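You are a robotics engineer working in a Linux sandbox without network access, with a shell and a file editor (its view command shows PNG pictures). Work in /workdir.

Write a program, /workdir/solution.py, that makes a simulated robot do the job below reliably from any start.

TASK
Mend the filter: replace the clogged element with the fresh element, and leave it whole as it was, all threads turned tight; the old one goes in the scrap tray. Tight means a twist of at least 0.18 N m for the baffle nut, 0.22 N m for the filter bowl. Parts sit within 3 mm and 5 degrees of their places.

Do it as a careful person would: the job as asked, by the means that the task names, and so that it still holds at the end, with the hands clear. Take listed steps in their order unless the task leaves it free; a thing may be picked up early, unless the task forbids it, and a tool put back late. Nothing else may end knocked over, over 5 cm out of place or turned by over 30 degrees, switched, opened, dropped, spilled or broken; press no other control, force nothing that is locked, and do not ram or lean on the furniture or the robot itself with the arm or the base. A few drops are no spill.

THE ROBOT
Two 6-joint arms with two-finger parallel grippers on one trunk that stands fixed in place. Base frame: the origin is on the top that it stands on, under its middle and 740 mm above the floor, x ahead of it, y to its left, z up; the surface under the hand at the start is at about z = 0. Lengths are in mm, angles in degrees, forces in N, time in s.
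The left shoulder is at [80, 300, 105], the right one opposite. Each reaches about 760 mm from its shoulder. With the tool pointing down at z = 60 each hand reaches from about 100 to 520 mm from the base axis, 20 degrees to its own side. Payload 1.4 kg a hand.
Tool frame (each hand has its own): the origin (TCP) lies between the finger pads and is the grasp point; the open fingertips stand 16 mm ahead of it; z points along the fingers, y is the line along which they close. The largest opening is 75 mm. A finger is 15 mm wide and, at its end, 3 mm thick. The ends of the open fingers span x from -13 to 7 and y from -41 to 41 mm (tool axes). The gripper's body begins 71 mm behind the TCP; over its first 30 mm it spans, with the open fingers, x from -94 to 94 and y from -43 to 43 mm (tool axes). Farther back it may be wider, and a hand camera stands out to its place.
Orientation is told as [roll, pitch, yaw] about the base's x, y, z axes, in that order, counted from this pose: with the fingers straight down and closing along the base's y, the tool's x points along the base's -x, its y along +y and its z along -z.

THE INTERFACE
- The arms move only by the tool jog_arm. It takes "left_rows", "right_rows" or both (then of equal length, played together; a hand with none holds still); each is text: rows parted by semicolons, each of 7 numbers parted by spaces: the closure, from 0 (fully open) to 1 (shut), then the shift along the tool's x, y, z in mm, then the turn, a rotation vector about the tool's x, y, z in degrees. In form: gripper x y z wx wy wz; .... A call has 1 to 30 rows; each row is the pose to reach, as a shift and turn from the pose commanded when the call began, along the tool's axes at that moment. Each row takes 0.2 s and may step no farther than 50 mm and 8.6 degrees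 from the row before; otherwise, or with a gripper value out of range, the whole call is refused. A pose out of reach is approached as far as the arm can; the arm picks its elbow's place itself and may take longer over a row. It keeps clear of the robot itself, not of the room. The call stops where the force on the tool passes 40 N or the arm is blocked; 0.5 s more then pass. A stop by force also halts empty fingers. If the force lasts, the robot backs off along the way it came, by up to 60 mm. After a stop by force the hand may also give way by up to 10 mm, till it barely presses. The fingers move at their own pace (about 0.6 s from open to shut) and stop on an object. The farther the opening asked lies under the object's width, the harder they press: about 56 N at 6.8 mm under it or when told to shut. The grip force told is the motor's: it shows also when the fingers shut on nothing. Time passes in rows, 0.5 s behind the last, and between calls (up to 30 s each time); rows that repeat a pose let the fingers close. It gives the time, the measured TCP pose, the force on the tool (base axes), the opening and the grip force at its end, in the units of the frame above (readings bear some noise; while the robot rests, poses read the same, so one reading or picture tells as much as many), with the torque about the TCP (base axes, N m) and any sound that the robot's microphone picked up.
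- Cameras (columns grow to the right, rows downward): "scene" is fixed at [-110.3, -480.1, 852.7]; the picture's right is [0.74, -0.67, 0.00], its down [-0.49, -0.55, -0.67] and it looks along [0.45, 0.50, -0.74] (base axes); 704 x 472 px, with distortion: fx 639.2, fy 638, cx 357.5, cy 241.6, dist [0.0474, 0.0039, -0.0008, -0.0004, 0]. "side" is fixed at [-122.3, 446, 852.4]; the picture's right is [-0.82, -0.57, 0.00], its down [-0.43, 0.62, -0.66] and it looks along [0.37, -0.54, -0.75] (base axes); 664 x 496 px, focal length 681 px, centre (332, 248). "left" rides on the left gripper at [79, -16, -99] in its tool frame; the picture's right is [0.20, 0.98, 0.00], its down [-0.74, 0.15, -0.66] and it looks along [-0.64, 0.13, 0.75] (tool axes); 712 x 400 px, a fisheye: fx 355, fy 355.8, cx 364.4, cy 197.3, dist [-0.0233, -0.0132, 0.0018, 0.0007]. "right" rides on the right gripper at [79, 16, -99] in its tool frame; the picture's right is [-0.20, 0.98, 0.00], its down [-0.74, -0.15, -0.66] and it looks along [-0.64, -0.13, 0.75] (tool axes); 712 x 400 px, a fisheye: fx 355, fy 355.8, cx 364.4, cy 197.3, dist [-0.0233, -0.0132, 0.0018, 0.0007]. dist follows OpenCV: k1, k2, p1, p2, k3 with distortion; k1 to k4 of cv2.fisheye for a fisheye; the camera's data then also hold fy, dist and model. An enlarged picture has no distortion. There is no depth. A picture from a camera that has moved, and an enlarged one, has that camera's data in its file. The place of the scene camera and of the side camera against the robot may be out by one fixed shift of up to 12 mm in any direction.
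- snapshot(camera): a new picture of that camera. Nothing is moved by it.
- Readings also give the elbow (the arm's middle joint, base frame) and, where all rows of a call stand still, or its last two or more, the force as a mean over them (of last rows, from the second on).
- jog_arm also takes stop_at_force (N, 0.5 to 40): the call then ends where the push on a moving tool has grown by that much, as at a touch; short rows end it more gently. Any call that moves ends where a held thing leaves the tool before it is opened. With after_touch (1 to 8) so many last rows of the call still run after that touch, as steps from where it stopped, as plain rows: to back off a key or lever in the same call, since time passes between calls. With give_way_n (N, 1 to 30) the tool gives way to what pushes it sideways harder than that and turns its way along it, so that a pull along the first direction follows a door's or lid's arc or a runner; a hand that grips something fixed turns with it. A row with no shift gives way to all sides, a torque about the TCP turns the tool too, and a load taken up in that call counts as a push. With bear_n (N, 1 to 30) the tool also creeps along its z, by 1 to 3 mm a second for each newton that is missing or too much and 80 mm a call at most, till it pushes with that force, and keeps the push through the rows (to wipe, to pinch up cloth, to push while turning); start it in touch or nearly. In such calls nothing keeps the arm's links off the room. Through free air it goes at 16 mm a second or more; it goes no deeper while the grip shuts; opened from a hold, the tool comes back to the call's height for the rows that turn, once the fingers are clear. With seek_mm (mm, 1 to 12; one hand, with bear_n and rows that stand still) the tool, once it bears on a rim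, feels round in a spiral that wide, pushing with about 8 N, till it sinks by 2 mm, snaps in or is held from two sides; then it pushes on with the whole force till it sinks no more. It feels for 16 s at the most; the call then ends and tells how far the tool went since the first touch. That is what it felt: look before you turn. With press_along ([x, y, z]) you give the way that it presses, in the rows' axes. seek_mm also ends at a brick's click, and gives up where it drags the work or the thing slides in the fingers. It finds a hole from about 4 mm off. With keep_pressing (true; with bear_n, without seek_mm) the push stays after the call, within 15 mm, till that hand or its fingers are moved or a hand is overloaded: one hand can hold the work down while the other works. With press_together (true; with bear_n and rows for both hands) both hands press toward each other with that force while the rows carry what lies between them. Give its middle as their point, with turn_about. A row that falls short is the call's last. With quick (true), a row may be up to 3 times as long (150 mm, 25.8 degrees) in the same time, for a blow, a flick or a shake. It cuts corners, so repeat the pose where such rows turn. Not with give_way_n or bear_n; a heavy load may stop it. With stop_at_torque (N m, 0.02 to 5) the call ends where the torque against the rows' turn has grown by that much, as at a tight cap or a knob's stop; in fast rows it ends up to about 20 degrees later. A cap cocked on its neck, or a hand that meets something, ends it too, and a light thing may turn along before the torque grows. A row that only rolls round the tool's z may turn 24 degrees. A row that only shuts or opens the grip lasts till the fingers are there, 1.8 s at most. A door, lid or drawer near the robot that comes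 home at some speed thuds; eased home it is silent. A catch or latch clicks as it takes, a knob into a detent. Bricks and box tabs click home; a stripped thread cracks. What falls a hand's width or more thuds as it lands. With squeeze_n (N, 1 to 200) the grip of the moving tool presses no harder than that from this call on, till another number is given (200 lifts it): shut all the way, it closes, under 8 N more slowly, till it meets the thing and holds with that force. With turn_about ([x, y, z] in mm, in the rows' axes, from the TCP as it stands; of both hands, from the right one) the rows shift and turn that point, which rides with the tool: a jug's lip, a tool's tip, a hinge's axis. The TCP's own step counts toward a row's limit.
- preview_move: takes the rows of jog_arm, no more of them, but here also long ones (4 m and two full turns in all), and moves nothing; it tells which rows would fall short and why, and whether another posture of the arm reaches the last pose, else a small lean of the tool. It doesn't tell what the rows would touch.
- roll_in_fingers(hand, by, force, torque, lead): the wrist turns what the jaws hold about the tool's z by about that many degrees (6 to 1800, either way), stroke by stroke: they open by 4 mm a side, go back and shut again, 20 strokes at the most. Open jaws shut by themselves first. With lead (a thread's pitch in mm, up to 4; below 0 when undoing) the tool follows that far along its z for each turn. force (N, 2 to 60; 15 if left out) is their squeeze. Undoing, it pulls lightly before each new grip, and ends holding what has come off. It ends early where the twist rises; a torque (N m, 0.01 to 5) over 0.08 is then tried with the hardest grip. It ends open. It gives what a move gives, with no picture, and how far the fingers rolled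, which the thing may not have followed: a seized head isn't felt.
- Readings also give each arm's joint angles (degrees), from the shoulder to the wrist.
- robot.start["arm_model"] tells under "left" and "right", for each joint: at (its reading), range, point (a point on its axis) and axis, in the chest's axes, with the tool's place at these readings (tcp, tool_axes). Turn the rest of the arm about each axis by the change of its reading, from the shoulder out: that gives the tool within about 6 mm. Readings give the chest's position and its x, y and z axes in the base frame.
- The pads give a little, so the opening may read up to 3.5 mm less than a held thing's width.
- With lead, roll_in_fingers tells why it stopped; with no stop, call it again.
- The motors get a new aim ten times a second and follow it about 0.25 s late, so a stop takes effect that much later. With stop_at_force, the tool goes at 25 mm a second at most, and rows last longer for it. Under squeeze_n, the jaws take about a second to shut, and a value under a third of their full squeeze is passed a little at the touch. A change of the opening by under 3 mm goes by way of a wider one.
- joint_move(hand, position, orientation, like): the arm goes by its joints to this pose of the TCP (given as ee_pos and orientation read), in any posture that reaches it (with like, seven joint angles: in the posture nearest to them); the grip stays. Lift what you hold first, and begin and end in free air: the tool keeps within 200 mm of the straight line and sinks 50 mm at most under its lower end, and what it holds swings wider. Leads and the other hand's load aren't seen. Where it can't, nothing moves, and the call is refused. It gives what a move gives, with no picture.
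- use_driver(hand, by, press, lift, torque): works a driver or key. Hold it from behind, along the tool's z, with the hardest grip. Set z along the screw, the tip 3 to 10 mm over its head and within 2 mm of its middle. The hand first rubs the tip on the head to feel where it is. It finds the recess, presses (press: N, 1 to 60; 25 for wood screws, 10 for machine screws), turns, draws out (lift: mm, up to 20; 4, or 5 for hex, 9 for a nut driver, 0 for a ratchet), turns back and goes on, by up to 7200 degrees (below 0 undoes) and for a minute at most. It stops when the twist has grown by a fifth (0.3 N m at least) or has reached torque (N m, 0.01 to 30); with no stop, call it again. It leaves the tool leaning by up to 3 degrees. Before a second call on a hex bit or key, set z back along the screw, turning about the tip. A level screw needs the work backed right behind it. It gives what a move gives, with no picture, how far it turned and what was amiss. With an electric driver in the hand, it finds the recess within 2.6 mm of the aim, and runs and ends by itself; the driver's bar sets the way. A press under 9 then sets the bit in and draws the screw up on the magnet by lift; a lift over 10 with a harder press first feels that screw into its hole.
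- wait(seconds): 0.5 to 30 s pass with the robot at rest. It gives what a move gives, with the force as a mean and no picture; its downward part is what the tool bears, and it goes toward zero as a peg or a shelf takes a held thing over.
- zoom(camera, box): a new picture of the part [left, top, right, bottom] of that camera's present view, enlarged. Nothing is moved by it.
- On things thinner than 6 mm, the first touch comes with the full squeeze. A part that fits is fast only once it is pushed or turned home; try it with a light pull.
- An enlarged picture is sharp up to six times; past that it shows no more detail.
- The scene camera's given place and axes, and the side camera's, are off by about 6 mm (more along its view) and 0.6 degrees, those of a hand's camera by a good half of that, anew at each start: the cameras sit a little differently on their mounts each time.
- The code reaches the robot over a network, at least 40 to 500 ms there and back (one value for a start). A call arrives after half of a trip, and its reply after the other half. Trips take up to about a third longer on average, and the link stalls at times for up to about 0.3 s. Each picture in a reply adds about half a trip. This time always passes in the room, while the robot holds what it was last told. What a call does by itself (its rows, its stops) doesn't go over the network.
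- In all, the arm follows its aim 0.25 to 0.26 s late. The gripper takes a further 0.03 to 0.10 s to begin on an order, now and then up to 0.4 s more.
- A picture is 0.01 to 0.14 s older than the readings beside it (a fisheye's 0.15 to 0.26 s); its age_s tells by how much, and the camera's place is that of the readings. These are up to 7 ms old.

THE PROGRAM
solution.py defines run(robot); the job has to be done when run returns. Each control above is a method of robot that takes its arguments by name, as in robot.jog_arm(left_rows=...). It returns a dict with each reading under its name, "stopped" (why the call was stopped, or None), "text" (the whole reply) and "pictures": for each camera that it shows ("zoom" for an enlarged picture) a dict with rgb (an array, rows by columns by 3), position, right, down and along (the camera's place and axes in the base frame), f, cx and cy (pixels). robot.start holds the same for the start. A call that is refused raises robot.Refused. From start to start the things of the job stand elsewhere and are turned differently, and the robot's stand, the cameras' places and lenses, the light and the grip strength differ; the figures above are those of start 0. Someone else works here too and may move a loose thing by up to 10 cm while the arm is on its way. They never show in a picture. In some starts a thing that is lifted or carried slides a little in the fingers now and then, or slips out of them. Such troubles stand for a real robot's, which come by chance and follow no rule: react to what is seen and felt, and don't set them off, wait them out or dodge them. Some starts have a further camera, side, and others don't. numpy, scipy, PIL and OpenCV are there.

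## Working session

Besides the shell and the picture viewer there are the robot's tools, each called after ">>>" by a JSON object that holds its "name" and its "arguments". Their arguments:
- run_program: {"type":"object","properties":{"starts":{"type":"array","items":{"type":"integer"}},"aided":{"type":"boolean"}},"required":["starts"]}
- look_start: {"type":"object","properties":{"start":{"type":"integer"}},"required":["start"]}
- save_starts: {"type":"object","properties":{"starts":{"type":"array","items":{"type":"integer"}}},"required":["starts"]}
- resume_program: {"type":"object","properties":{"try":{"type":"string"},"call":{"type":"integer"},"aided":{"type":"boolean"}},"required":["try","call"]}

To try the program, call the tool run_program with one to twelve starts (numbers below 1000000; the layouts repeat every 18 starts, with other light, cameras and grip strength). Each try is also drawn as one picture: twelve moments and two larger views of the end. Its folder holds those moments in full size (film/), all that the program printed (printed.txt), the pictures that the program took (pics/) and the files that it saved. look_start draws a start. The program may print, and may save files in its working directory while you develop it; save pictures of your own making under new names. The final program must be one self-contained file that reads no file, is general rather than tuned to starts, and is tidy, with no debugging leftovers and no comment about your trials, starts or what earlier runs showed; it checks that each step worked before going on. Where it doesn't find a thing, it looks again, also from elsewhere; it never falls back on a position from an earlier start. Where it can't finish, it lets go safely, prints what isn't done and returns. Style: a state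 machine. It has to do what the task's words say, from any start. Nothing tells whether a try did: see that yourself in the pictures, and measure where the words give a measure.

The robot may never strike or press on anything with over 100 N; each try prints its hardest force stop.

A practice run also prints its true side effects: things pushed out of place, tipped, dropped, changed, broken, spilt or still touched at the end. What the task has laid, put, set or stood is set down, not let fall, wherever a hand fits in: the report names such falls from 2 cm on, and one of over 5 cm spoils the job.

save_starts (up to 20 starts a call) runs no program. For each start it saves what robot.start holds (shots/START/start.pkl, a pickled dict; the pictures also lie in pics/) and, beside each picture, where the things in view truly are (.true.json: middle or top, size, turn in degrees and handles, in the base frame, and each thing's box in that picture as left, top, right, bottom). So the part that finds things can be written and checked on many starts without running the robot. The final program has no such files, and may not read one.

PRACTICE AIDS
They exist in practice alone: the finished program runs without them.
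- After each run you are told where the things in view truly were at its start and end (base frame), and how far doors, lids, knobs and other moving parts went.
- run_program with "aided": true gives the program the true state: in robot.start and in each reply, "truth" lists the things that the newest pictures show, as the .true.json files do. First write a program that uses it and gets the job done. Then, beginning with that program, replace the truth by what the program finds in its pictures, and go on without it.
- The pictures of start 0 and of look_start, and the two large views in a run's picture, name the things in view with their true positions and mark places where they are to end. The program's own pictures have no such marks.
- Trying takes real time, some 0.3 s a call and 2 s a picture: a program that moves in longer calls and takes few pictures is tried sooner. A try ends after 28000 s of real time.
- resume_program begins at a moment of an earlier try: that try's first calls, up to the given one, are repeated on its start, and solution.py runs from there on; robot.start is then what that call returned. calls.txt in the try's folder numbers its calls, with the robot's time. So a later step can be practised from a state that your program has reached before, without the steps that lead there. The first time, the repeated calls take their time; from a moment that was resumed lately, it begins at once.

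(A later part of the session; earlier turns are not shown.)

```bash
cd /workdir/dev; cat src/04*.py
```

```text
# ---------------------------------------------------------------- arms

class Chain:
    """The kinematics of one arm as its joint readings tell them."""

    def __init__(self, model, chest):
        self.moving = [i for i, axis in enumerate(model["axis"]) if any(axis)]
        self.home = np.array(model["at"], float)[self.moving]
        self.limits = np.array(model["range"], float)[self.moving]
        self.points = apply(chest, model["point"])[self.moving]
        self.axes = unit(np.array(model["axis"], float)[self.moving]) @ chest[:3, :3].T
        self.tool = chest @ pose(model["tcp"], Rotation.from_matrix(np.array(model["tool_axes"]).T).as_matrix())
        self.base = self.points[0] * [1, 1, 0]

    def forward(self, angles):
        """For rows of joint angles: the tool poses, the joints' places and the tool's Jacobians."""
        link = np.eye(4)
        points, axes = [], []
        for point, axis, angle in zip(self.points, self.axes, (angles - self.home).T):
            link = link @ pose(point, rotation(np.outer(angle, axis))) @ pose(-point)
            points.append(link[:, :3, :3] @ point + link[:, :3, 3])
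            axes.append(link[:, :3, :3] @ axis)
        tools, points, axes = link @ self.tool, np.stack(points, 1), np.stack(axes, 1)
        shifts = np.radians(np.cross(axes, tools[:, None, :3, 3] - points))
        return tools, points, np.concatenate([shifts, axes], 2).swapaxes(1, 2)

    def inverse(self, tools):
        """Joint angles for tool poses, and which of the poses they do reach."""
        angles = np.tile(self.home, (len(tools), 1))
        swing = bearing(tools[:, :3, 3] - self.base)
        angles[:, 0] = swing * np.sign(self.axes[0, 2])
        angles[:, -1] = wrapped(yaw_of(tools) - swing) * np.sign(self.axes[-1, 2])
        for _ in range(14):
            now, _, jacobian = self.forward(angles)
            error = difference(tools, now)
            if np.abs(error).max() < 0.01:
                break
            transposed = jacobian.swapaxes(1, 2)
            step = np.linalg.solve(transposed @ jacobian + 1e-3 * np.eye(6), transposed @ error[..., None])[..., 0]
            angles += step / np.maximum(1, np.abs(step).max(1, keepdims=True) / 25)
        return angles, np.abs(error).max(1) < 0.5


ERROR_SPREAD = spread_of(*[2.5] * 6, 15, 15, 6, *[0.7] * 3, *[0.2] * 3)
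PLAY = slice(9, 15)
GIVE = 2.1  # how far the arm yields to each newton of an upward push


def finger_thickness(z):
    return 3 + 0.29 * (14 - z)


def finger_back(z):
    return -5 - 0.85 * (FINGERTIP - z)


def finger_distance(points, opening):
    """Roughly the signed distance of points, in tool axes, from the two wedge-shaped fingers and their rail."""
    x, y, z = points[..., 0], np.abs(points[..., 1]) - opening / 2, points[..., 2]
    fingers = np.maximum.reduce([x - 7, z - FINGERTIP, 0.76 * (finger_back(z) - x), -y, y - finger_thickness(z), -90 - z])
    return np.minimum(fingers, block(51, 46, -110, -63)(points + 43 * X))


def finger_edges(opening):
    edges = []
    for side in (1, -1):
        def at(x, out, z):
            return [x, side * (opening / 2 + out), z]
        edges += [line(at(-7.6, 0.1, 13), at(-35.7, 1.2, -20), Z - X, DARK, 1.5),
                  line(at(7, 3.1, 13), at(7, 7.2, -10), side * Y, DARK, 1.0),
                  line(at(7, 9.4, -16), at(7, 17.7, -36), side * Y, DARK, 1.5),
                  line(at(6.5, 0.5, 16), at(6.5, 1.7, 16), Z, DARK, 0.3),
                  line(at(5, 0, 15.4), at(-3, 0, 15.4), Z, DARK, 1.0)]
    return np.concatenate(edges)


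def hand_points(opening, camera):
    """Points, in tool axes, all over the fingers, the gripper's body, and its camera on a boom."""
    fingers = [(x, side * (opening / 2 + out), z)
               for z in (16, 6, -6, -20, -36, -54, -71) for side in (1, -1) for out in (0, finger_thickness(z))
               for x in np.linspace(7, finger_back(z), 2 + int((16 - z) / 25))]
    return np.r_[fingers, grid(np.linspace(-94, 6, 6), span(43, 21.5), [-71]), grid([-96, 8], span(45, 45), [-100]),
                 np.linspace([0, 0, -105], camera[:3, 3], 4), apply(camera, grid([-16, 16], [-16, 16], [2, -30]))]


class Hand:
    """One arm with its gripper and camera, moved in true poses.

    Its errors are an offset for each joint, a shift of its base, and some play that changes as
    it moves. They are kept in a Kalman filter, which is fed with pictures of the air filter.
    """

    def __init__(self, robot, side):
        start = robot.start
        self.robot, self.side = robot, side
        self.chain = Chain(start["arm_model"][side], pose(start["chest position"], np.array(start["chest axes"]).T))
        self.errors, self.spread = np.zeros(15), ERROR_SPREAD.copy()
        self.angles = self.chain.home
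        self.closure = 0.0
        self.pressed_to = np.inf  # the height that was commanded last, if the tool bears on something above it
        self.load = None   # the part in the fingers
        self.hold = None   # the tool's pose in that part's frame
        self.read(start)
        self.mount = np.linalg.inv(self.reading) @ camera_frame(start["pictures"][side])
        self.lens = View(start["pictures"][side], np.eye(4), np.ones(3))
        self.gains = []    # the white balances of its wide views
        inward = -np.sign(self.chain.base[1])
        self.rest = tool_pose(self.chain.base + 200 * heading(-45 * inward) + 145 * Z, -45 * inward)
        self.lookouts = [tool_pose(self.chain.base + 200 * heading(5 * inward) + 145 * Z, yaw * inward)
                         for yaw in (100, 60, 15)]

    def read(self, reply):
        axes = Rotation.from_euler("xyz", reply[self.side + "_orientation"], degrees=True).as_matrix()
        self.reading = pose(reply[self.side + "_ee_pos"], axes @ FINGERS_DOWN)
        self.opening = reply[self.side + "_gripper_width"]
        self.twist = reply[self.side + "_moment"][2]
        angles = self.chain.inverse(self.reading[None])[0][0]
        kept = np.exp(-np.linalg.norm(angles - self.angles) / 40)
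        self.errors[PLAY] *= kept
        self.spread[PLAY] *= kept
        self.spread[:, PLAY] *= kept
        self.spread[PLAY, PLAY] += (1 - kept ** 2) * ERROR_SPREAD[PLAY, PLAY]
        self.angles = angles
        self.locate()

    def locate(self):
        tools, _, jacobians = self.chain.forward(self.angles[None] + self.errors[:6])
        self.tool = pose(tools[0, :3, 3] + self.errors[6:9] + self.errors[9:12],
                         rotation(self.errors[12:]) @ tools[0, :3, :3])
        self.sensitivity = np.c_[jacobians[0], np.eye(6)[:, :3], np.eye(6)]
        if self.load:
            self.load.frame = self.tool @ np.linalg.inv(self.hold)

    def tool_spread(self):
        return self.sensitivity @ self.spread @ self.sensitivity.T

    def learn(self, fit):
        """Take in a fit in which a fixed thing seemed displaced about the TCP: in truth the tool is."""
        before = self.tool_spread()
        gain = self.spread @ self.sensitivity.T @ np.linalg.inv(before)
        seen = np.linalg.inv(displacement(fit.change, self.tool[:3, 3])) @ self.tool
        self.spread -= gain @ (before - fit.spread) @ gain.T
        for _ in range(2):
            self.errors += gain @ difference(seen, self.tool)
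            self.locate()

    def find_fingers(self, views):
        """Tell from the fingers' outline in some views where the camera really sits on the hand."""
        edges, fits = finger_edges(self.opening), []
        for view in views:
            tool = view.frame @ np.linalg.inv(self.mount)
            shifts = grid(span(11, 0.7), span(11, 0.7), [0]) @ view.frame[:3, :3].T
            shift = shifts[contrasts(view, moved_edges(tool, edges), pose(shifts), 0.7).argmax()]
            fit = fit_edges(view, lambda frame: moved_edges(frame, edges), tool, spread_of(4, 4, 4, 0.35, 0.35, 0.35),
                            view.eye, np.r_[shift, 0, 0, 0])
            if fit.quality > 0.45:
                fits.append(difference(np.linalg.inv(fit.frame) @ view.frame, self.mount))
        if fits:
            self.mount = displacement(np.median(fits, 0), self.mount[:3, 3]) @ self.mount
        return bool(fits)

    def take(self, part, frame):
        """Note that the fingers hold a part that has this pose."""
        hold = np.linalg.inv(frame) @ self.tool
        self.load, self.hold = part, upright(0 * Z, -yaw_of(hold)) @ hold
        self.locate()

    def finger_distance(self, points):
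        return finger_distance((points - self.tool[:3, 3]) @ self.tool[:3, :3], self.opening)

    def solve(self, tools):
        """The joint readings at which the tool truly has these poses, and how far they are from the joints' ends."""
        plain = pose(tools[:, :3, 3] - self.errors[6:9] - self.errors[9:12],
                     rotation(-self.errors[12:]) @ tools[:, :3, :3])
        angles, reached = self.chain.inverse(plain)
        angles = angles - self.errors[:6]
        margin = np.minimum(angles - self.chain.limits[:, 0], self.chain.limits[:, 1] - angles)
        return angles, np.where(reached, (margin - [5, 5, 20, 2.5, 5, 5]).min(1), -100)

    def joints_at(self, tools):
        angles, slack = self.solve(tools)
        return self.chain.forward(angles + self.errors[:6])[1] + self.errors[6:9], slack

    def azimuth(self, point):
        return bearing(point - self.chain.base)

    def yaw_at(self, tools):
        """The yaw of tool poses, counted on from the way that the arm points."""
        swing = self.azimuth(tools[..., :3, 3])
        return swing + wrapped(yaw_of(tools) - swing)

    @property
    def yaw(self):
        return self.yaw_at(self.tool)

    def within_reach(self, tool):
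        """The same pose, leaning away from the shoulder no more than the wrist's range calls for."""
        pivot = (tool @ np.linalg.inv(self.hold) if self.load else tool)[:3, 3]
        turns = np.outer(np.arange(0, 40, 1.5), np.cross(heading(self.azimuth(pivot)), Z))
        leaning = displacement(np.c_[0 * turns, turns], pivot) @ tool
        slack = np.minimum(self.solve(leaning)[1], self.solve(raised(leaning, 5))[1])
        return leaning[(slack > 0).argmax()]

    def between(self, start, goal, step):
        """Poses along the straight way between two, near enough to each other for one row each."""
        ends = np.array([start, goal])
        yaws = self.yaw_at(ends)
        leans = turn_of(rotation(np.outer(-yaws, Z)) @ ends[:, :3, :3] @ FINGERS_DOWN)
        turn = np.hypot(yaws[1] - yaws[0], np.linalg.norm(leans[1] - leans[0]))
        count = int(np.ceil(max(np.linalg.norm(goal[:3, 3] - start[:3, 3]) / step, turn / 7.7, 1e-3)))
        share = (np.arange(count)[:, None] + 1) / count
        axes = rotation((yaws[0] + share * (yaws[1] - yaws[0])) * Z) @ rotation(leans[0] + share * (leans[1] - leans[0]))
        return pose(start[:3, 3] + share * (goal[:3, 3] - start[:3, 3]), axes @ FINGERS_DOWN)

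    def rows_to(self, readings):
        """Shifts and turns from the pose last commanded; the turns go on smoothly past half a turn."""
        commanded = raised(self.reading, min(self.pressed_to - self.reading[2, 3], 0))
        steps = np.linalg.inv(commanded) @ readings
        turns = turn_of(steps)
        for before, turn in zip(turns, turns[1:]):
            if np.linalg.norm(turn - before) > 180:
                turn -= 360 * unit(turn)
        return np.c_[steps[:, :3, 3], turns]

    def in_words(self, rows):
        text = "; ".join(" ".join(f"{value:.3f}" for value in (self.closure, *row)) for row in rows)
        return {self.side + "_rows": text}

    def preview(self, tools):
        """What the robot says of a way through true poses; it knows where it would meet itself."""
        readings = self.chain.forward(self.solve(tools)[0])[0]
        return self.robot.preview_move(**self.in_words(self.rows_to(readings)))["text"]

    def passes(self, tools):
        """Through how many of some true poses the robot would get."""
        short = re.search(r"fall short: row (\d+)", self.preview(tools))
        return int(short[1]) - 1 if short else len(tools)

    def follow(self, tools, hold=1, **options):
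        """Move through true poses, one in each row; gives why the arm stopped, or None."""
        readings = self.chain.forward(self.solve(tools)[0])[0]
        for first in range(0, len(readings), 23):
            rows = self.rows_to(readings[first:first + 23])
            stopped = self.jog(np.r_[rows, np.tile(rows[-1], (hold, 1))], **options)
            if stopped:
                return stopped
        return None

    def jog(self, rows, **options):
        reply = self.robot.jog_arm(**self.in_words(rows), **options)
        self.read(reply)
        if "bear_n" in options and not reply["stopped"]:
            self.pressed_to = self.reading[2, 3] - GIVE * np.clip(reply[self.side + "_ft_force"][2], 0, 9)
        elif rows.any() or reply["stopped"]:
            self.pressed_to = np.inf
        return reply["stopped"]

    def go(self, goal, step=20.0, **options):
        """Move straight to a true pose."""
        return self.follow(self.between(self.tool, goal, step), **options)

    def settle(self, goal, tolerance):
        """Make up for the joints' friction, which leaves the tool short of its goal."""
        for _ in range(2):
            miss = difference(goal, self.tool)
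            if np.linalg.norm(miss[:3]) > tolerance or np.linalg.norm(miss[3:5]) > tolerance:
                self.go(goal)

    def bear(self, force):
        """The options for a move in which the tool keeps pushing straight down."""
        return {"bear_n": force, "press_along": [round(float(v), 3) for v in -self.tool[2, :3]]}

    def open(self, width):
        self.closure, self.load = 1 - min(width / FULL_OPENING, 1), None
        self.jog(np.zeros((1, 6)))

    def close(self, squeeze):
        self.closure = 1.0
        self.jog(np.zeros((1, 6)), squeeze_n=squeeze)

    def snapshot(self):
        picture = self.robot.snapshot(camera=self.side)["pictures"][self.side]
        view = View(picture, self.tool @ self.mount)
        self.gains.append(view.gain)
        return view

    def zoom(self, points):
        """An enlarged view of some points, or the whole view where they lie outside it."""
        pixels = self.lens.project(apply(np.linalg.inv(self.tool @ self.mount), points))
        low, high = pixels.min(0) - 8, pixels.max(0) + 8
        excess = np.maximum(high - low - 440, 0) / 2
        low, high = np.maximum(low + excess, 0), np.minimum(high - excess, self.lens.size)
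        if (high - low).min() < 20:
            return self.snapshot()
        picture = self.robot.zoom(camera=self.side, box=[int(v) for v in (*low, *high)])["pictures"]["zoom"]
        return View(picture, self.tool @ self.mount, np.median(self.gains, 0) if self.gains else None)
```

```bash
cd /workdir/dev; cat src/05*.py
```

```text
# ---------------------------------------------------------------- the scene

LINK_RADIUS = 50.0
FAIR_FIT = 0.45
GOOD_FIT = 0.55
SURE_FIT = 0.7
CLEAR_FIT = 0.82
ROOMY = 14.0
TILTS = (-35, -25, -15, 0, 7, 14, 21, 28, 35, 42)

# A way for a hand to have a part: the part's pose, and the tool's pose in the part's frame.
Stance = namedtuple("Stance", "merit hand frame hold")


def excess_tilt(hold):
    """By how much the fingers would lean farther than they can, if the part that they hold were upright."""
    return tilt_of(hold) - np.clip(tilt_of(hold), TILTS[0], TILTS[-1])


def ranked(stances):
    return sorted(stances, key=lambda stance: -stance.merit)


def link_points(joints, tools):
    """Points along the upper arm, and from the elbow by the wrist's outlying motor to the gripper's body."""
    body, wrist = np.moveaxis(apply(tools, [[-44, 0, -125], [-44, 0, -180]]), -2, 0)
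    motor = wrist + 45 * unit((wrist - joints[..., 0, :]) * [1, 1, 0])
    upper = np.linspace(joints[..., 1, :], joints[..., 2, :], 12, axis=-2)
    lower = np.concatenate([np.linspace(joints[..., 2, :], joints[..., 3, :], 7, axis=-2),
                            np.linspace(joints[..., 4, :], body, 3, axis=-2), motor[..., None, :]], -2)
    return upper, lower


def least_gap(a, b):
    return np.linalg.norm(a[..., :, None, :] - b[..., None, :, :], axis=-1).min((-1, -2))


class Scene:
    """What is known of the things on the table; finds them in views and finds ways between them."""

    def __init__(self, hands):
        self.hands = hands
        self.filter, self.tray = make_filter(), make_tray()
        self.bowl, self.nut = make_bowl(), make_nut()
        self.clogged = make_element("clogged element", "brown", DARK, mounted=True)
        self.fresh = make_element("fresh element", "white", WHITE, mounted=False)
        self.leaflet = Thing("leaflet", [board_distance], leaflet_edges)
        self.ruled_out = defaultdict(list)  # places where a close look did not show a thing
        self.parts = [self.bowl, self.nut, self.clogged, self.fresh]
        self.things = [self.filter, self.tray, self.leaflet, *self.parts,
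                       Thing("mast", [cylinder(48, 0, 90), cylinder(28, 0, 800)], frame=pose())]
        self.things += [Thing("shoulder", [cylinder(45, 0, 140), block(38, 102, 0, 6)], frame=pose(hand.chain.base))
                        for hand in hands]

    def distance(self, points, without=()):
        return np.minimum.reduce([thing.distance(points) for thing in self.things
                                  if thing.frame is not None and thing not in without])

    def assembly(self):
        return [self.filter] + [part for part in self.parts if part.mounted]

    def on_axis(self, height):
        return self.filter.frame[:3, 3] + height * Z

    def tray_floor(self):
        return self.tray.frame[:3, 3] * [1, 1, 0] + 4 * Z

    def in_tray(self, part):
        if part.mounted or any(hand.load is part for hand in self.hands):
            return False
        return (np.abs(apply(np.linalg.inv(self.tray.frame), [part.middle])[0]) < [42, 57, 32]).all()

    def mount(self, part):
        part.mounted, part.frame = True, upright(self.on_axis(part.level))

    # ------------------------------------------------------------ seeing

    def cover(self, points, thing):
        """The signed distance of points from all that is known and could hide a thing."""
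        return np.minimum.reduce([self.distance(points, [thing]), *(hand.finger_distance(points) for hand in self.hands)])

    def edges_seen(self, view, thing, edges=None):
        """Gives, for a pose of the thing, its edges that nothing known hides in the view."""
        def edges_at(frame):
            inverse = np.linalg.inv(frame)
            def solid(points):
                if thing is self.bowl:  # it is transparent
                    return self.cover(points, thing)
                return np.minimum(self.cover(points, thing), thing.own_distance(points @ inverse[:3, :3].T + inverse[:3, 3]))
            own = (edges or thing.edges)(apply(inverse, [view.eye])[0])
            return unhidden(moved_edges(frame, own), view.eye, solid)
        return edges_at

    def match(self, view, thing, frames, reach, edges=None, across=False):
        """Fit a thing that has about one of some poses, give or take a reach on the table or across the view."""
        edges_at = self.edges_seen(view, thing, edges)
        step = max(reach / 9, 1.5)
        shifts = grid(span(reach, step), span(reach, step), [0])
        if across:
            shifts = shifts @ np.linalg.svd([view.eye - frames[0][:3, 3]])[2][::-1]
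        best, start = 0.0, None
        for frame in frames:
            seen = edges_at(frame)
            if len(seen) >= 15:
                scores = contrasts(view, seen, pose(shifts), step) * np.sqrt(len(seen))
                if scores.max() > best:
                    best, start = scores.max(), pose(shifts[scores.argmax()]) @ frame
        if start is None:
            return None
        fit = None
        for nearer in (0, 1, -1):
            guess = np.r_[nearer * 0.03 * (view.eye - start[:3, 3]), 0, 0, 0]
            trial = fit_edges(view, edges_at, start, spread_of(8, 8, 5, 2, 2, 4), start[:3, 3], guess)
            fit = trial if fit is None or trial.count > fit.count else fit
            if not 0.25 < fit.quality < 0.85:
                break
        return fit if fit.quality > GOOD_FIT and fit.count >= 25 else None

    def patches(self, view, thing):
        """Places on the table where a view shows a patch like the thing's that nothing known accounts for."""
        spots = view.blobs(*thing.blob)
        spots = spots[(self.distance(spots + 15 * Z, [thing]) > 5) & (self.leaflet.distance(spots + 15 * Z) > 18)]
        marks = spots + thing.blob.height * Z
        rays = marks[:, None] + (view.eye - marks)[:, None] * np.linspace(0, 1, 120)[:, None]
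        spots = spots[self.cover(rays, thing).min(1) > (0 if thing in self.parts else -25)]
        return [spot for spot in spots if all(np.linalg.norm(spot - other) > 30 for other in self.ruled_out[thing])]

    def identify(self, view, thing, spots, edges=None):
        """The pose of a thing whose patch lies over one of some spots, and the quality of that fit."""
        best, found = 0.0, (None, 0.0)
        for rest in thing.rests:
            frames = thing.resting(rest, rest.level * Z, rest.yaws)
            marks = apply(frames, [thing.blob.height * Z])[:, 0]
            for spot in spots:
                ray = spot + thing.blob.height * Z - view.eye
                shifts = view.eye + ray * (marks[:, 2:] - view.eye[2]) / ray[2] - marks
                fit = self.match(view, thing, pose(shifts) @ frames, thing.blob.radius, edges)
                merit = fit and (fit.quality - 0.08 * bool(rest.slant)) * fit.count ** 0.2
                if fit and merit > best:
                    middle = apply(fit.frame, [thing.height / 2 * Z])[0] * [1, 1, 0] + rest.level * Z
                    if self.distance(middle, [thing]) > rest.level / 3 and self.leaflet.distance(middle) > 22:
                        best, found = merit, (thing.resting(rest, middle, yaw_of(fit.frame)), fit.quality)
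            if found[1] > CLEAR_FIT:
                break
        return found

    def spot(self, view, thing, least=SURE_FIT, edges=None):
        """Take a thing's place from a view; tells whether the view shows it."""
        frame, quality = self.identify(view, thing, self.patches(view, thing)[:4], edges)
        if quality > least:
            thing.frame = frame
        return quality > least

    def confirm(self, view, thing):
        """Refine a thing's pose from a close view; tells whether it rests about as it was thought to."""
        fit = self.match(view, thing, [thing.frame], 18)
        if not fit:
            return False
        if fit.quality < CLEAR_FIT and len(thing.rests) > 1:
            frame, quality = self.identify(view, thing, self.patches(view, thing)[:1])
            if quality > fit.quality + 0.08 and abs(slant(frame) - slant(thing.frame)) > 45:
                return False
        rest = min(thing.rests, key=lambda rest: abs(rest.slant - slant(thing.frame)))
        yaw = yaw_of(fit.frame if len(rest.yaws) > 1 else thing.frame)
        thing.frame = thing.resting(rest, apply(fit.frame, [thing.height / 2 * Z])[0], yaw)
        return True

    def level_on_filter(self, view, part):
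        """The height at which a view shows a part's foot on the filter's axis, or None."""
        edges_at = self.edges_seen(view, part)
        fits = [fit_edges(view, edges_at, upright(self.on_axis(part.seat + rise)), spread_of(0.7, 0.7, 3, 1, 1, 0.1),
                          self.on_axis(part.seat), reaches=(2.5, 1.6, 1.0, 0.8)) for rise in (0, 4, 8)]
        fit = max(fits, key=lambda fit: fit.quality)
        return fit.frame[2, 3] if fit.quality > FAIR_FIT and fit.count >= 20 else None

    def correct(self, hand, view, edges=None):
        """Teach a hand its errors from its view of the filter; tells whether the filter was seen."""
        doubt, tcp = np.sqrt(hand.tool_spread().diagonal()), hand.tool[:3, 3]
        reach = 3 * np.hypot(doubt[:2].max(), np.radians(doubt[3:].max()) * np.linalg.norm(tcp - self.on_axis(0)))
        frames = self.filter.frame @ upright(0 * Z, span(6 if reach > 30 else 0, 6))
        rough = None
        for farther in np.unique(np.clip([reach, 3 * reach], 7, 54)):
            trial = self.match(view, self.filter, frames, farther, edges, across=True)
            rough = trial if trial and not (rough and rough.count > trial.count) else rough
            if rough and rough.quality > SURE_FIT:
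                break
        if not rough:
            return False
        guess = difference(rough.frame @ np.linalg.inv(self.filter.frame) @ hand.tool, hand.tool)
        for leniency in (0.06, 0.08, 0.14):
            fit = fit_edges(view, self.edges_seen(view, self.filter, edges), self.filter.frame, hand.tool_spread(),
                            tcp, guess, (1.2, 0.8))
            if fit.quality > rough.quality - leniency:
                hand.learn(fit)
                view.frame = hand.tool @ hand.mount
                return True
            hand.spread *= 4  # the picture shows that the hand was too sure of itself
        hand.spread /= 64
        return False

    def gauge(self, hand):
        """See how far a hand's load has slid in the fingers; tells whether it was seen."""
        part, axes = hand.load, hand.tool[:3, :3]
        view = hand.zoom(apply(raised(part.frame, np.array([5, -20])), 1.2 * part.skin()).reshape(-1, 3))
        edges_at = self.edges_seen(view, part)
        slides = pose(grid(span(6, 1), [0], np.arange(-4, 32.0)) @ axes.T)
        start = slides[contrasts(view, edges_at(part.frame), slides, 1.0).argmax()] @ part.frame
        both = np.kron(np.eye(2), axes)
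        fit = fit_edges(view, edges_at, start, both @ spread_of(1.5, 0.7, 2, 1, 1, 0.1) @ both.T,
                        apply(hand.tool, [PAD * Z])[0], reaches=(2.5, 1.6, 1.0, 0.8))
        if fit.quality > GOOD_FIT:
            hand.take(part, fit.frame)
        return fit.quality > GOOD_FIT

    def find_leaflet(self, views, about, reach, step):
        """Lay the board's outline over all views at once, allowing each camera a little error."""
        axes = span(reach, step), span(1.4 * reach, 1.2 * step), span(reach / 7, step / 2.4)
        trials = grid(*axes)
        frames = about @ upright(trials * [1, 1, 0], trials[:, 2])
        total = 0
        for view in views:
            scores = contrasts(view, moved_edges(about, leaflet_edges()), frames @ np.linalg.inv(about), 0.8 * step)
            scores = scores.reshape([len(axis) for axis in axes])
            total = total + scores + maximum_filter(scores, 3)
        self.leaflet.frame = frames[total.argmax()]

    # ------------------------------------------------------------ keeping clear

    def clearance(self, hand, tools, opening, without=(), working=False):
        """For each tool pose, the least gap between the arm with its load and anything else.

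        Where the hand is to work, joints that are near their ends count like a narrow gap.
        """
        joints, slack = hand.joints_at(tools)
        upper, lower = link_points(joints, tools)
        points = apply(tools, hand_points(opening, hand.mount))
        without = [*without, hand.load]
        gaps = [self.distance(points, without).min(1), points[..., 2].min(1) + 12,
                self.distance(lower, without).min(1) - LINK_RADIUS, least_gap(points[:, -18:], upper) - 34]
        if hand.load:
            gaps.append(self.distance(apply(tools @ np.linalg.inv(hand.hold), hand.load.skin()), without).min(1) + 6)
        for other in self.hands:
            if other is not hand:
                links = np.concatenate([*link_points(other.joints_at(other.rest[None])[0][0], other.rest),
                                        apply(other.rest, [[0, 0, -30], [-50, 0, -70], [60, 0, -95]])])
                gaps += [least_gap(points[:, ::3], links) - LINK_RADIUS, least_gap(lower, links) - 2 * LINK_RADIUS]
        return np.minimum.reduce(gaps + [6 + 2.5 * slack if working else np.where(slack > 0, np.inf, -100)])

    def stances(self, hand, part, hold, foot):
        """The ways in which a hand can stand a part on a spot or take it from there, the roomiest first."""
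        on_filter = np.linalg.norm((foot - self.on_axis(0))[:2]) < 15 and foot[2] > 30
        if on_filter and part.thread:
            low, high, gap = self.stroke(hand, part, hold)
            merit = min((high - low) / 10 - 2, gap) - max(abs(tilt_of(hold)) - 14, 0)
            return [Stance(merit, hand, upright(foot, low if part.mounted else high), hold)] if merit > 0 else []
        frames = upright(foot, hand.azimuth(foot) + span(90, 10))
        merits = self.room(hand, part, frames @ hold, part.clear - part.seat if on_filter else 45,
                           self.assembly() if on_filter else [])
        return ranked(Stance(merit, hand, frame, hold) for merit, frame in zip(merits, frames) if merit > 0)

    def fallen_stances(self, hand, part):
        """The ways in which a hand can grip a fallen part across; the farther it can then right it, the better."""
        waist, lie = apply(part.frame, [part.waist[0] * Z])[0], yaw_of(part.frame)
        yaws = [lie, lie + 180] if slant(part.frame) < 150 else hand.azimuth(waist) + span(90, 30)
        tools = np.array([tool_pose(waist, yaw, tilt) @ pose(-PAD * Z) for yaw, tilt in product(yaws, TILTS)])
        stances = []
        for tool, merit in zip(tools, self.room(hand, part, tools, 45)):
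            hold = np.linalg.inv(part.frame) @ tool
            if merit > 0 and abs(excess_tilt(hold)) < slant(part.frame) - 55:
                stances.append(Stance(min(merit, ROOMY) - 0.3 * (abs(excess_tilt(hold)) - slant(part.frame) + 75),
                                      hand, part.frame, hold))
        return stances

    def room(self, hand, part, tools, rise, without=()):
        """The merits of tool poses at which a hand is to work on a part and from which it is to rise."""
        both = np.concatenate([tools, raised(tools, rise)])
        gaps = self.clearance(hand, both, part.opening, [part, *without], working=True).reshape(2, -1).min(0)
        aside = np.abs(wrapped(yaw_of(tools) - hand.azimuth(tools[:, :3, 3])))
        return np.minimum(gaps, 12 + 0.2 * np.minimum(gaps - 12, 40)) - 0.03 * aside

    def stroke(self, hand, part, hold):
        """The yaws between which a hand can turn a part on the filter and lift it off, and the least gap."""
        yaws = hand.azimuth(self.on_axis(0)) + span(88, 8)
        heights = np.array([part.seat, part.seat + part.thread.length + 4, part.clear])
        tools = upright(self.on_axis(heights[:, None, None]), yaws) @ hold
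        gaps = self.clearance(hand, tools.reshape(-1, 4, 4), part.opening, self.assembly(), working=True).reshape(3, -1)
        options = [(yaws[first], yaws[last], min(gaps[:2, first:last + 1].min(), gaps[2, last] + 6))
                   for first, last in combinations(range(len(yaws)), 2) if last - first > 4]
        return max(options, key=lambda o: (o[1] - o[0]) / 10 + 1.5 * min(o[2], 10) + 10 * min(o[2], 0))

    def route(self, hand, goal, wanted, then):
        """Tool poses that lead up, across and down to a goal, no higher or wider than need be, or None.

        The robot must also be able to go on from the goal through some further poses.
        """
        start = hand.tool
        way = (goal - start)[:3, 3] * [1, 1, 0]
        opening = hand.opening if hand.load else FULL_OPENING * (1 - hand.closure)
        best_cost, best = np.inf, None
        for rise, aside in sorted(product((0, 15, 35, 60, 90), (0, 60, -60, 120, -120)), key=lambda o: o[0] + abs(o[1]) / 2):
            detour = rise + abs(aside) / 2
            if detour >= best_cost:
                break
            level = max(start[2, 3], goal[2, 3]) + rise
            ends = [raised(end, level - end[2, 3]) for end in (start, goal)]
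            across = hand.between(*ends, 5.0)
            middle = pose(aside * np.cross(Z, unit(way))) @ across[(len(across) - 1) // 2]
            corners = [start, *(hand.within_reach(corner) for corner in (ends[0], middle, ends[1])), goal]
            tools = np.concatenate([hand.between(a, b, 18.0) for a, b in zip(corners, corners[1:])
                                    if np.abs(difference(a, b)).max() > 0.5] + [goal[None]])
            gaps = self.clearance(hand, tools, opening)
            allowed = min(3.0, gaps[0] - 2, gaps[-1] - 2)
            cost = detour + 0.5 * (np.maximum(wanted - gaps, 0) ** 2).sum()
            if gaps.min() >= max(allowed, -30) and cost < best_cost:
                trial = np.array([*tools[::len(tools) // 22 + 1], goal, *then])
                failing = len(trial) - hand.passes(trial)
                if not failing:
                    best_cost, best = cost, tools
                elif failing <= len(then):
                    break
        return best

    def parking(self, hand, hold, wanted):
        """Ways for a hand to set its load down on bare table, near the filter and far from any part that is wanted."""
        part = hand.load
        spots = grid(np.arange(100, 420, 15.0), span(360, 15), [0])
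        reach = np.linalg.norm(spots - hand.chain.base, axis=1)
        low = self.distance(spots + 3 * Z, [part])
        room = self.distance(spots + 30 * Z, [part, self.leaflet])
        merits = (np.minimum(low, 70) + np.minimum(room, 115) - 0.25 * np.linalg.norm(spots - self.on_axis(0), axis=1)
                  - 0.5 * np.maximum(np.abs(reach - 260) - 50, 0))
        if wanted:
            merits += 0.5 * np.minimum(np.linalg.norm(spots - wanted.middle, axis=1), 240)
        best = [index for index in np.argsort(-merits) if low[index] > part.radius + 20][:90:5]
        return ranked(stance._replace(merit=min(stance.merit, ROOMY) + 0.1 * merits[index]) for index in best
                      for stance in self.stances(hand, part, hold, spots[index])[:3])
```

```bash
cd /workdir/dev; sed -n 1,290p src/06*.py
```

```text
# ---------------------------------------------------------------- the job

class State(Enum):
    SURVEY = "find the filter, the scrap tray and the fresh element"
    REMOVE_BOWL = "take the filter bowl off"
    REMOVE_NUT = "take the baffle nut off"
    SCRAP_CLOGGED = "put the clogged element in the scrap tray"
    FIT_FRESH = "put the fresh element in"
    FIT_NUT = "screw the baffle nut on tight"
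    FIT_BOWL = "screw the filter bowl on tight"
    DONE = "nothing"


ATTEMPTS = 6
FIRM_SQUEEZE = 50.0
GUARD_FORCE = 20.0
LEEWAY = pose(4 * heading(np.arange(0, 360, 90.0)))
FILTER_BOX = grid([-52, 52], [-78, 78], [0, 20])


def fixed_view(picture):
    return View(picture, camera_frame(picture))


class Job:
    """The state machine. A state that meets a setback is entered again and goes on from where things stand."""

    def __init__(self, robot):
        self.robot = robot
        self.hands = [Hand(robot, side) for side in ("right", "left")]
        self.scene = Scene(self.hands)
        self.last_grip, self.failures = None, Counter()
        self.dropped_on_filter = None  # a part that was last known to be over the stem
        self.states = {State.SURVEY: self.survey, State.REMOVE_BOWL: self.remove_bowl,
                       State.REMOVE_NUT: self.remove_nut, State.SCRAP_CLOGGED: self.scrap_clogged,
                       State.FIT_FRESH: self.fit_fresh, State.FIT_NUT: self.fit_nut, State.FIT_BOWL: self.fit_bowl}

    def run(self):
        state, setbacks = State.SURVEY, Counter()
        while state is not State.DONE and setbacks[state] < ATTEMPTS:
            try:
                if setbacks[state] and state is not State.SURVEY:
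                    self.recover()
                state = self.states[state]()
            except (Setback, self.robot.Refused) as setback:
                setbacks[state] += 1
                self.failures[self.last_grip] += 1
                print(f"Setback in '{state.value}': {setback}")
        self.withdraw()
        left = [s.value for s in list(State)[list(State).index(state):-1]]
        print("Not done: " + "; ".join(left) if left else "The filter is mended.")

    # ------------------------------------------------------------ the states

    def survey(self):
        scene = self.scene
        if scene.leaflet.frame is None:
            scene.find_leaflet(map(fixed_view, self.robot.start["pictures"].values()), pose(510 * X), 210, 12)
        for hand in self.hands:
            self.rest(hand, 50)
        views = []
        for hand in self.hands:
            views += self.look_round(hand)
            self.calibrate(hand)
        if views:
            scene.find_leaflet(views, scene.leaflet.frame, 42, 6)
        for thing in (scene.tray, scene.fresh):
            if thing.frame is None:
                self.find(thing)
        return State.REMOVE_BOWL

    def remove_bowl(self):
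        self.set_aside(self.scene.bowl)
        return State.REMOVE_NUT

    def remove_nut(self):
        self.set_aside(self.scene.nut)
        return State.SCRAP_CLOGGED

    def scrap_clogged(self):
        scene, part = self.scene, self.scene.clogged
        for _ in range(4):
            if scene.in_tray(part):
                return State.FIT_FRESH
            hand = self.fetch(part, scene.tray_floor())
            stance = self.approach(scene.stances(hand, part, hand.hold, scene.tray_floor()), 60)
            if self.look_at(hand, scene.tray):
                self.set_down(hand, upright(scene.tray_floor(), yaw_of(stance.frame)))
        raise Setback("the clogged element is not in the scrap tray")

    def fit_fresh(self):
        part = self.scene.fresh
        if not part.mounted:
            hand = self.put_on(part)
            self.let_go(hand)
            if not self.sits_on_filter(hand, part):
                self.lose(part)
                raise Setback("the fresh element is not on its seat")
        return State.FIT_NUT

    def fit_nut(self):
        self.screw_on(self.scene.nut)
        return State.FIT_BOWL

    def fit_bowl(self):
        self.screw_on(self.scene.bowl)
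        return State.DONE

    def free_hands(self):
        """Open the fingers that carry nothing."""
        for hand in self.hands:
            if hand.closure > 0.9 and (not hand.load or hand.load.mounted):
                self.let_go(hand)

    def recover(self):
        """After a setback, free the hands and find whatever has gone astray."""
        self.free_hands()
        for thing in (self.scene.tray, *self.scene.parts):
            if thing.frame is None:
                self.find(thing)

    def withdraw(self):
        steps = [partial(self.park, hand) for hand in self.hands if hand.load and not hand.load.mounted]
        for step in (*steps, self.free_hands, *(partial(self.rest, hand) for hand in self.hands)):
            try:
                step()
            except (Setback, self.robot.Refused) as setback:
                print(f"Setback in withdrawing: {setback}")

    # ------------------------------------------------------------ moving

    def holder(self, part):
        return next((hand for hand in self.hands if hand.load is part), None)

    def lose(self, part):
        """Note that a part is no longer where it was."""
        over_stem = np.linalg.norm((part.middle - self.scene.on_axis(0))[:2]) < 60
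        part.mounted, part.frame, self.dropped_on_filter = False, None, part if over_stem else None

    def check(self, hand, stopped):
        """Raise a setback if a move was stopped or the load has left the fingers."""
        part = hand.load
        if part and (hand.opening < part.width - 6 or "left the tool" in (stopped or "")):
            hand.load = None
            if not part.mounted:
                self.lose(part)
            raise Setback(f"the {part.name} has slipped out of the fingers")
        if stopped:
            raise Setback(f"the {hand.side} hand was stopped: {stopped}")

    def move(self, hand, tools, **options):
        """Go through poses in free air, and see that the hand gets to the last one."""
        self.check(hand, hand.follow(tools, **options))
        miss = np.linalg.norm((tools[-1] - hand.tool)[:3, 3])
        if miss > 15:
            raise Setback(f"the {hand.side} hand has stopped {miss:.0f} mm short")

    def travel(self, hand, goal, wanted=16.0, then=()):
        """Bring a hand to a pose round whatever is in the way; tells whether there was a way."""
        goal = hand.within_reach(goal)
        way = self.scene.route(hand, goal, wanted, then)
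        if way is not None and np.abs(difference(goal, hand.tool)).max() > 3:
            self.move(hand, way)
        return way is not None

    def rest(self, hand, wanted=30.0):
        if np.abs(difference(hand.rest, hand.tool)).max() < 30 or self.travel(hand, hand.rest, wanted):
            return
        if not any(self.travel(hand, lookout, wanted) for lookout in hand.lookouts) or not self.travel(hand, hand.rest):
            raise Setback(f"the {hand.side} hand finds no way back")

    def use(self, hand):
        """Send the other hand out of the way."""
        for other in self.hands:
            if other is not hand:
                self.rest(other)

    def approach(self, stances, height, opening=None):
        """Bring a hand over the first of some stances that the robot can get down to; gives that stance."""
        for stance in stances:
            hand, target = stance.hand, stance.frame @ stance.hold
            self.use(hand)
            if "no clear posture" not in hand.preview(target[None]):
                if opening and abs(hand.opening - opening) > 3:
                    hand.open(opening)
                if self.travel(hand, raised(target, height), then=LEEWAY @ target):
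                    return stance
        raise NoWay("no hand can get there")

    def lift(self, hand, height):
        self.move(hand, hand.between(hand.tool, hand.within_reach(raised(hand.tool, height)), 10))

    # ------------------------------------------------------------ looking

    def look_round(self, hand):
        """From a hand's lookouts, find its fingers, its errors and the things on the table; gives the views."""
        scene = self.scene
        self.use(hand)
        if not hand.find_fingers([hand.zoom(apply(hand.tool, finger_edges(hand.opening)[:, :3] * 1.1))
                                  for lookout in hand.lookouts[::-1] if self.travel(hand, lookout, 40)]):
            raise Setback(f"the {hand.side} camera does not show the fingers")
        views = []
        for view in self.lookout_views(hand):
            if scene.filter.frame is None:
                if not scene.spot(view, scene.filter, GOOD_FIT, whole_filter_edges):
                    continue
                for part in scene.assembly()[1:]:
                    scene.mount(part)
            if scene.correct(hand, view, whole_filter_edges):
                views.append(view)
            for thing in (scene.tray, scene.fresh):
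                if thing.frame is None:
                    scene.spot(view, thing)
        return views

    def lookout_views(self, hand):
        self.use(hand)
        return (hand.snapshot() for lookout in hand.lookouts if self.travel(hand, lookout, 40))

    def look_down_at(self, hand, point, back, aside=0):
        """Bring a hand's camera to look down at a point; tells whether it could."""
        azimuth = hand.azimuth(point)
        viewpoint = hand.within_reach(tool_pose(point - back * heading(azimuth + aside / 2), azimuth + aside))
        self.use(hand)
        return self.scene.clearance(hand, viewpoint[None], FULL_OPENING)[0] > 20 and self.travel(hand, viewpoint, 30)

    def calibrate(self, hand):
        """Look at the filter closely and from several sides."""
        if self.scene.filter.frame is None:
            raise Setback("the filter is not to be seen")
        seen = [self.look_down_at(hand, self.scene.on_axis(150), back, aside) and self.take_bearings(hand, whole_filter_edges)
                for back, aside in ((130, 0), (85, -50), (85, 50))]
        if not any(seen):
            raise Setback(f"the {hand.side} hand does not see the filter")

    def take_bearings(self, hand, edges=None):
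        margin = 1 + np.sqrt(hand.tool_spread().diagonal()[:2].max()) / 15
        return self.scene.correct(hand, hand.zoom(apply(self.scene.filter.frame, FILTER_BOX * margin)), edges)

    def sits_on_filter(self, hand, part):
        """Tell whether a hand that is by the filter sees a part on it."""
        view = hand.zoom(apply(self.scene.filter.frame, np.r_[FILTER_BOX, part.skin() + part.seat * Z]))
        self.scene.correct(hand, view)
        level = self.scene.level_on_filter(view, part)
        return level is not None and level < part.seat + 12

    def close_view(self, hand, point, size):
        return hand.zoom(point + grid([-size, size], [-size, size], [-20, 30]))

    def look_at(self, hand, thing):
        """Look for a thing where it should be; tells whether it still is there, and finds it if not."""
        scene, place = self.scene, thing.middle
        view = self.close_view(hand, place, 1.5 * thing.blob.radius + 20)
        if scene.confirm(view, thing):
            scene.ruled_out[thing].clear()
            return True
        thing.frame = None
        if not scene.spot(view, thing) and not scene.spot(hand.snapshot(), thing):
            scene.ruled_out[thing].append(place * [1, 1, 0])
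            self.find(thing)
        return False

    def wide_views(self):
        for hand in self.hands:
            yield from self.lookout_views(hand)
        for hand in self.hands:
            self.rest(hand)
        for camera in self.robot.start["pictures"].keys() - {"left", "right"}:
            yield fixed_view(self.robot.snapshot(camera=camera)["pictures"][camera])

    def find(self, thing):
        """Search for a thing: on the filter, in wide views, then closely wherever they show a patch like it."""
        scene, patches = self.scene, []
        if thing is self.dropped_on_filter:
            hand = min(self.hands, key=lambda hand: np.linalg.norm(hand.tool[:3, 3] - scene.on_axis(0)))
            if self.look_down_at(hand, scene.on_axis(160), 70) and self.sits_on_filter(hand, thing):
                thing.backed_off = thing.thread.whole if thing.thread else 0.0
                scene.mount(thing)
                return
        for view in self.wide_views():
            if scene.spot(view, thing):
                return
            patches += enumerate(scene.patches(view, thing)[:3])
        seen = []
        for _, patch in sorted(patches, key=lambda ranked_patch: ranked_patch[0]):
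            if len(seen) < 8 and all(np.linalg.norm(patch - other) > 40 for other in seen):
                seen.append(patch)
                for hand in sorted(self.hands, key=lambda hand: abs(np.linalg.norm(patch - hand.chain.base) - 300)):
                    if self.look_down_at(hand, patch + 130 * Z, 60):
                        if scene.spot(self.close_view(hand, patch + 20 * Z, 80), thing, GOOD_FIT + 0.05):
```

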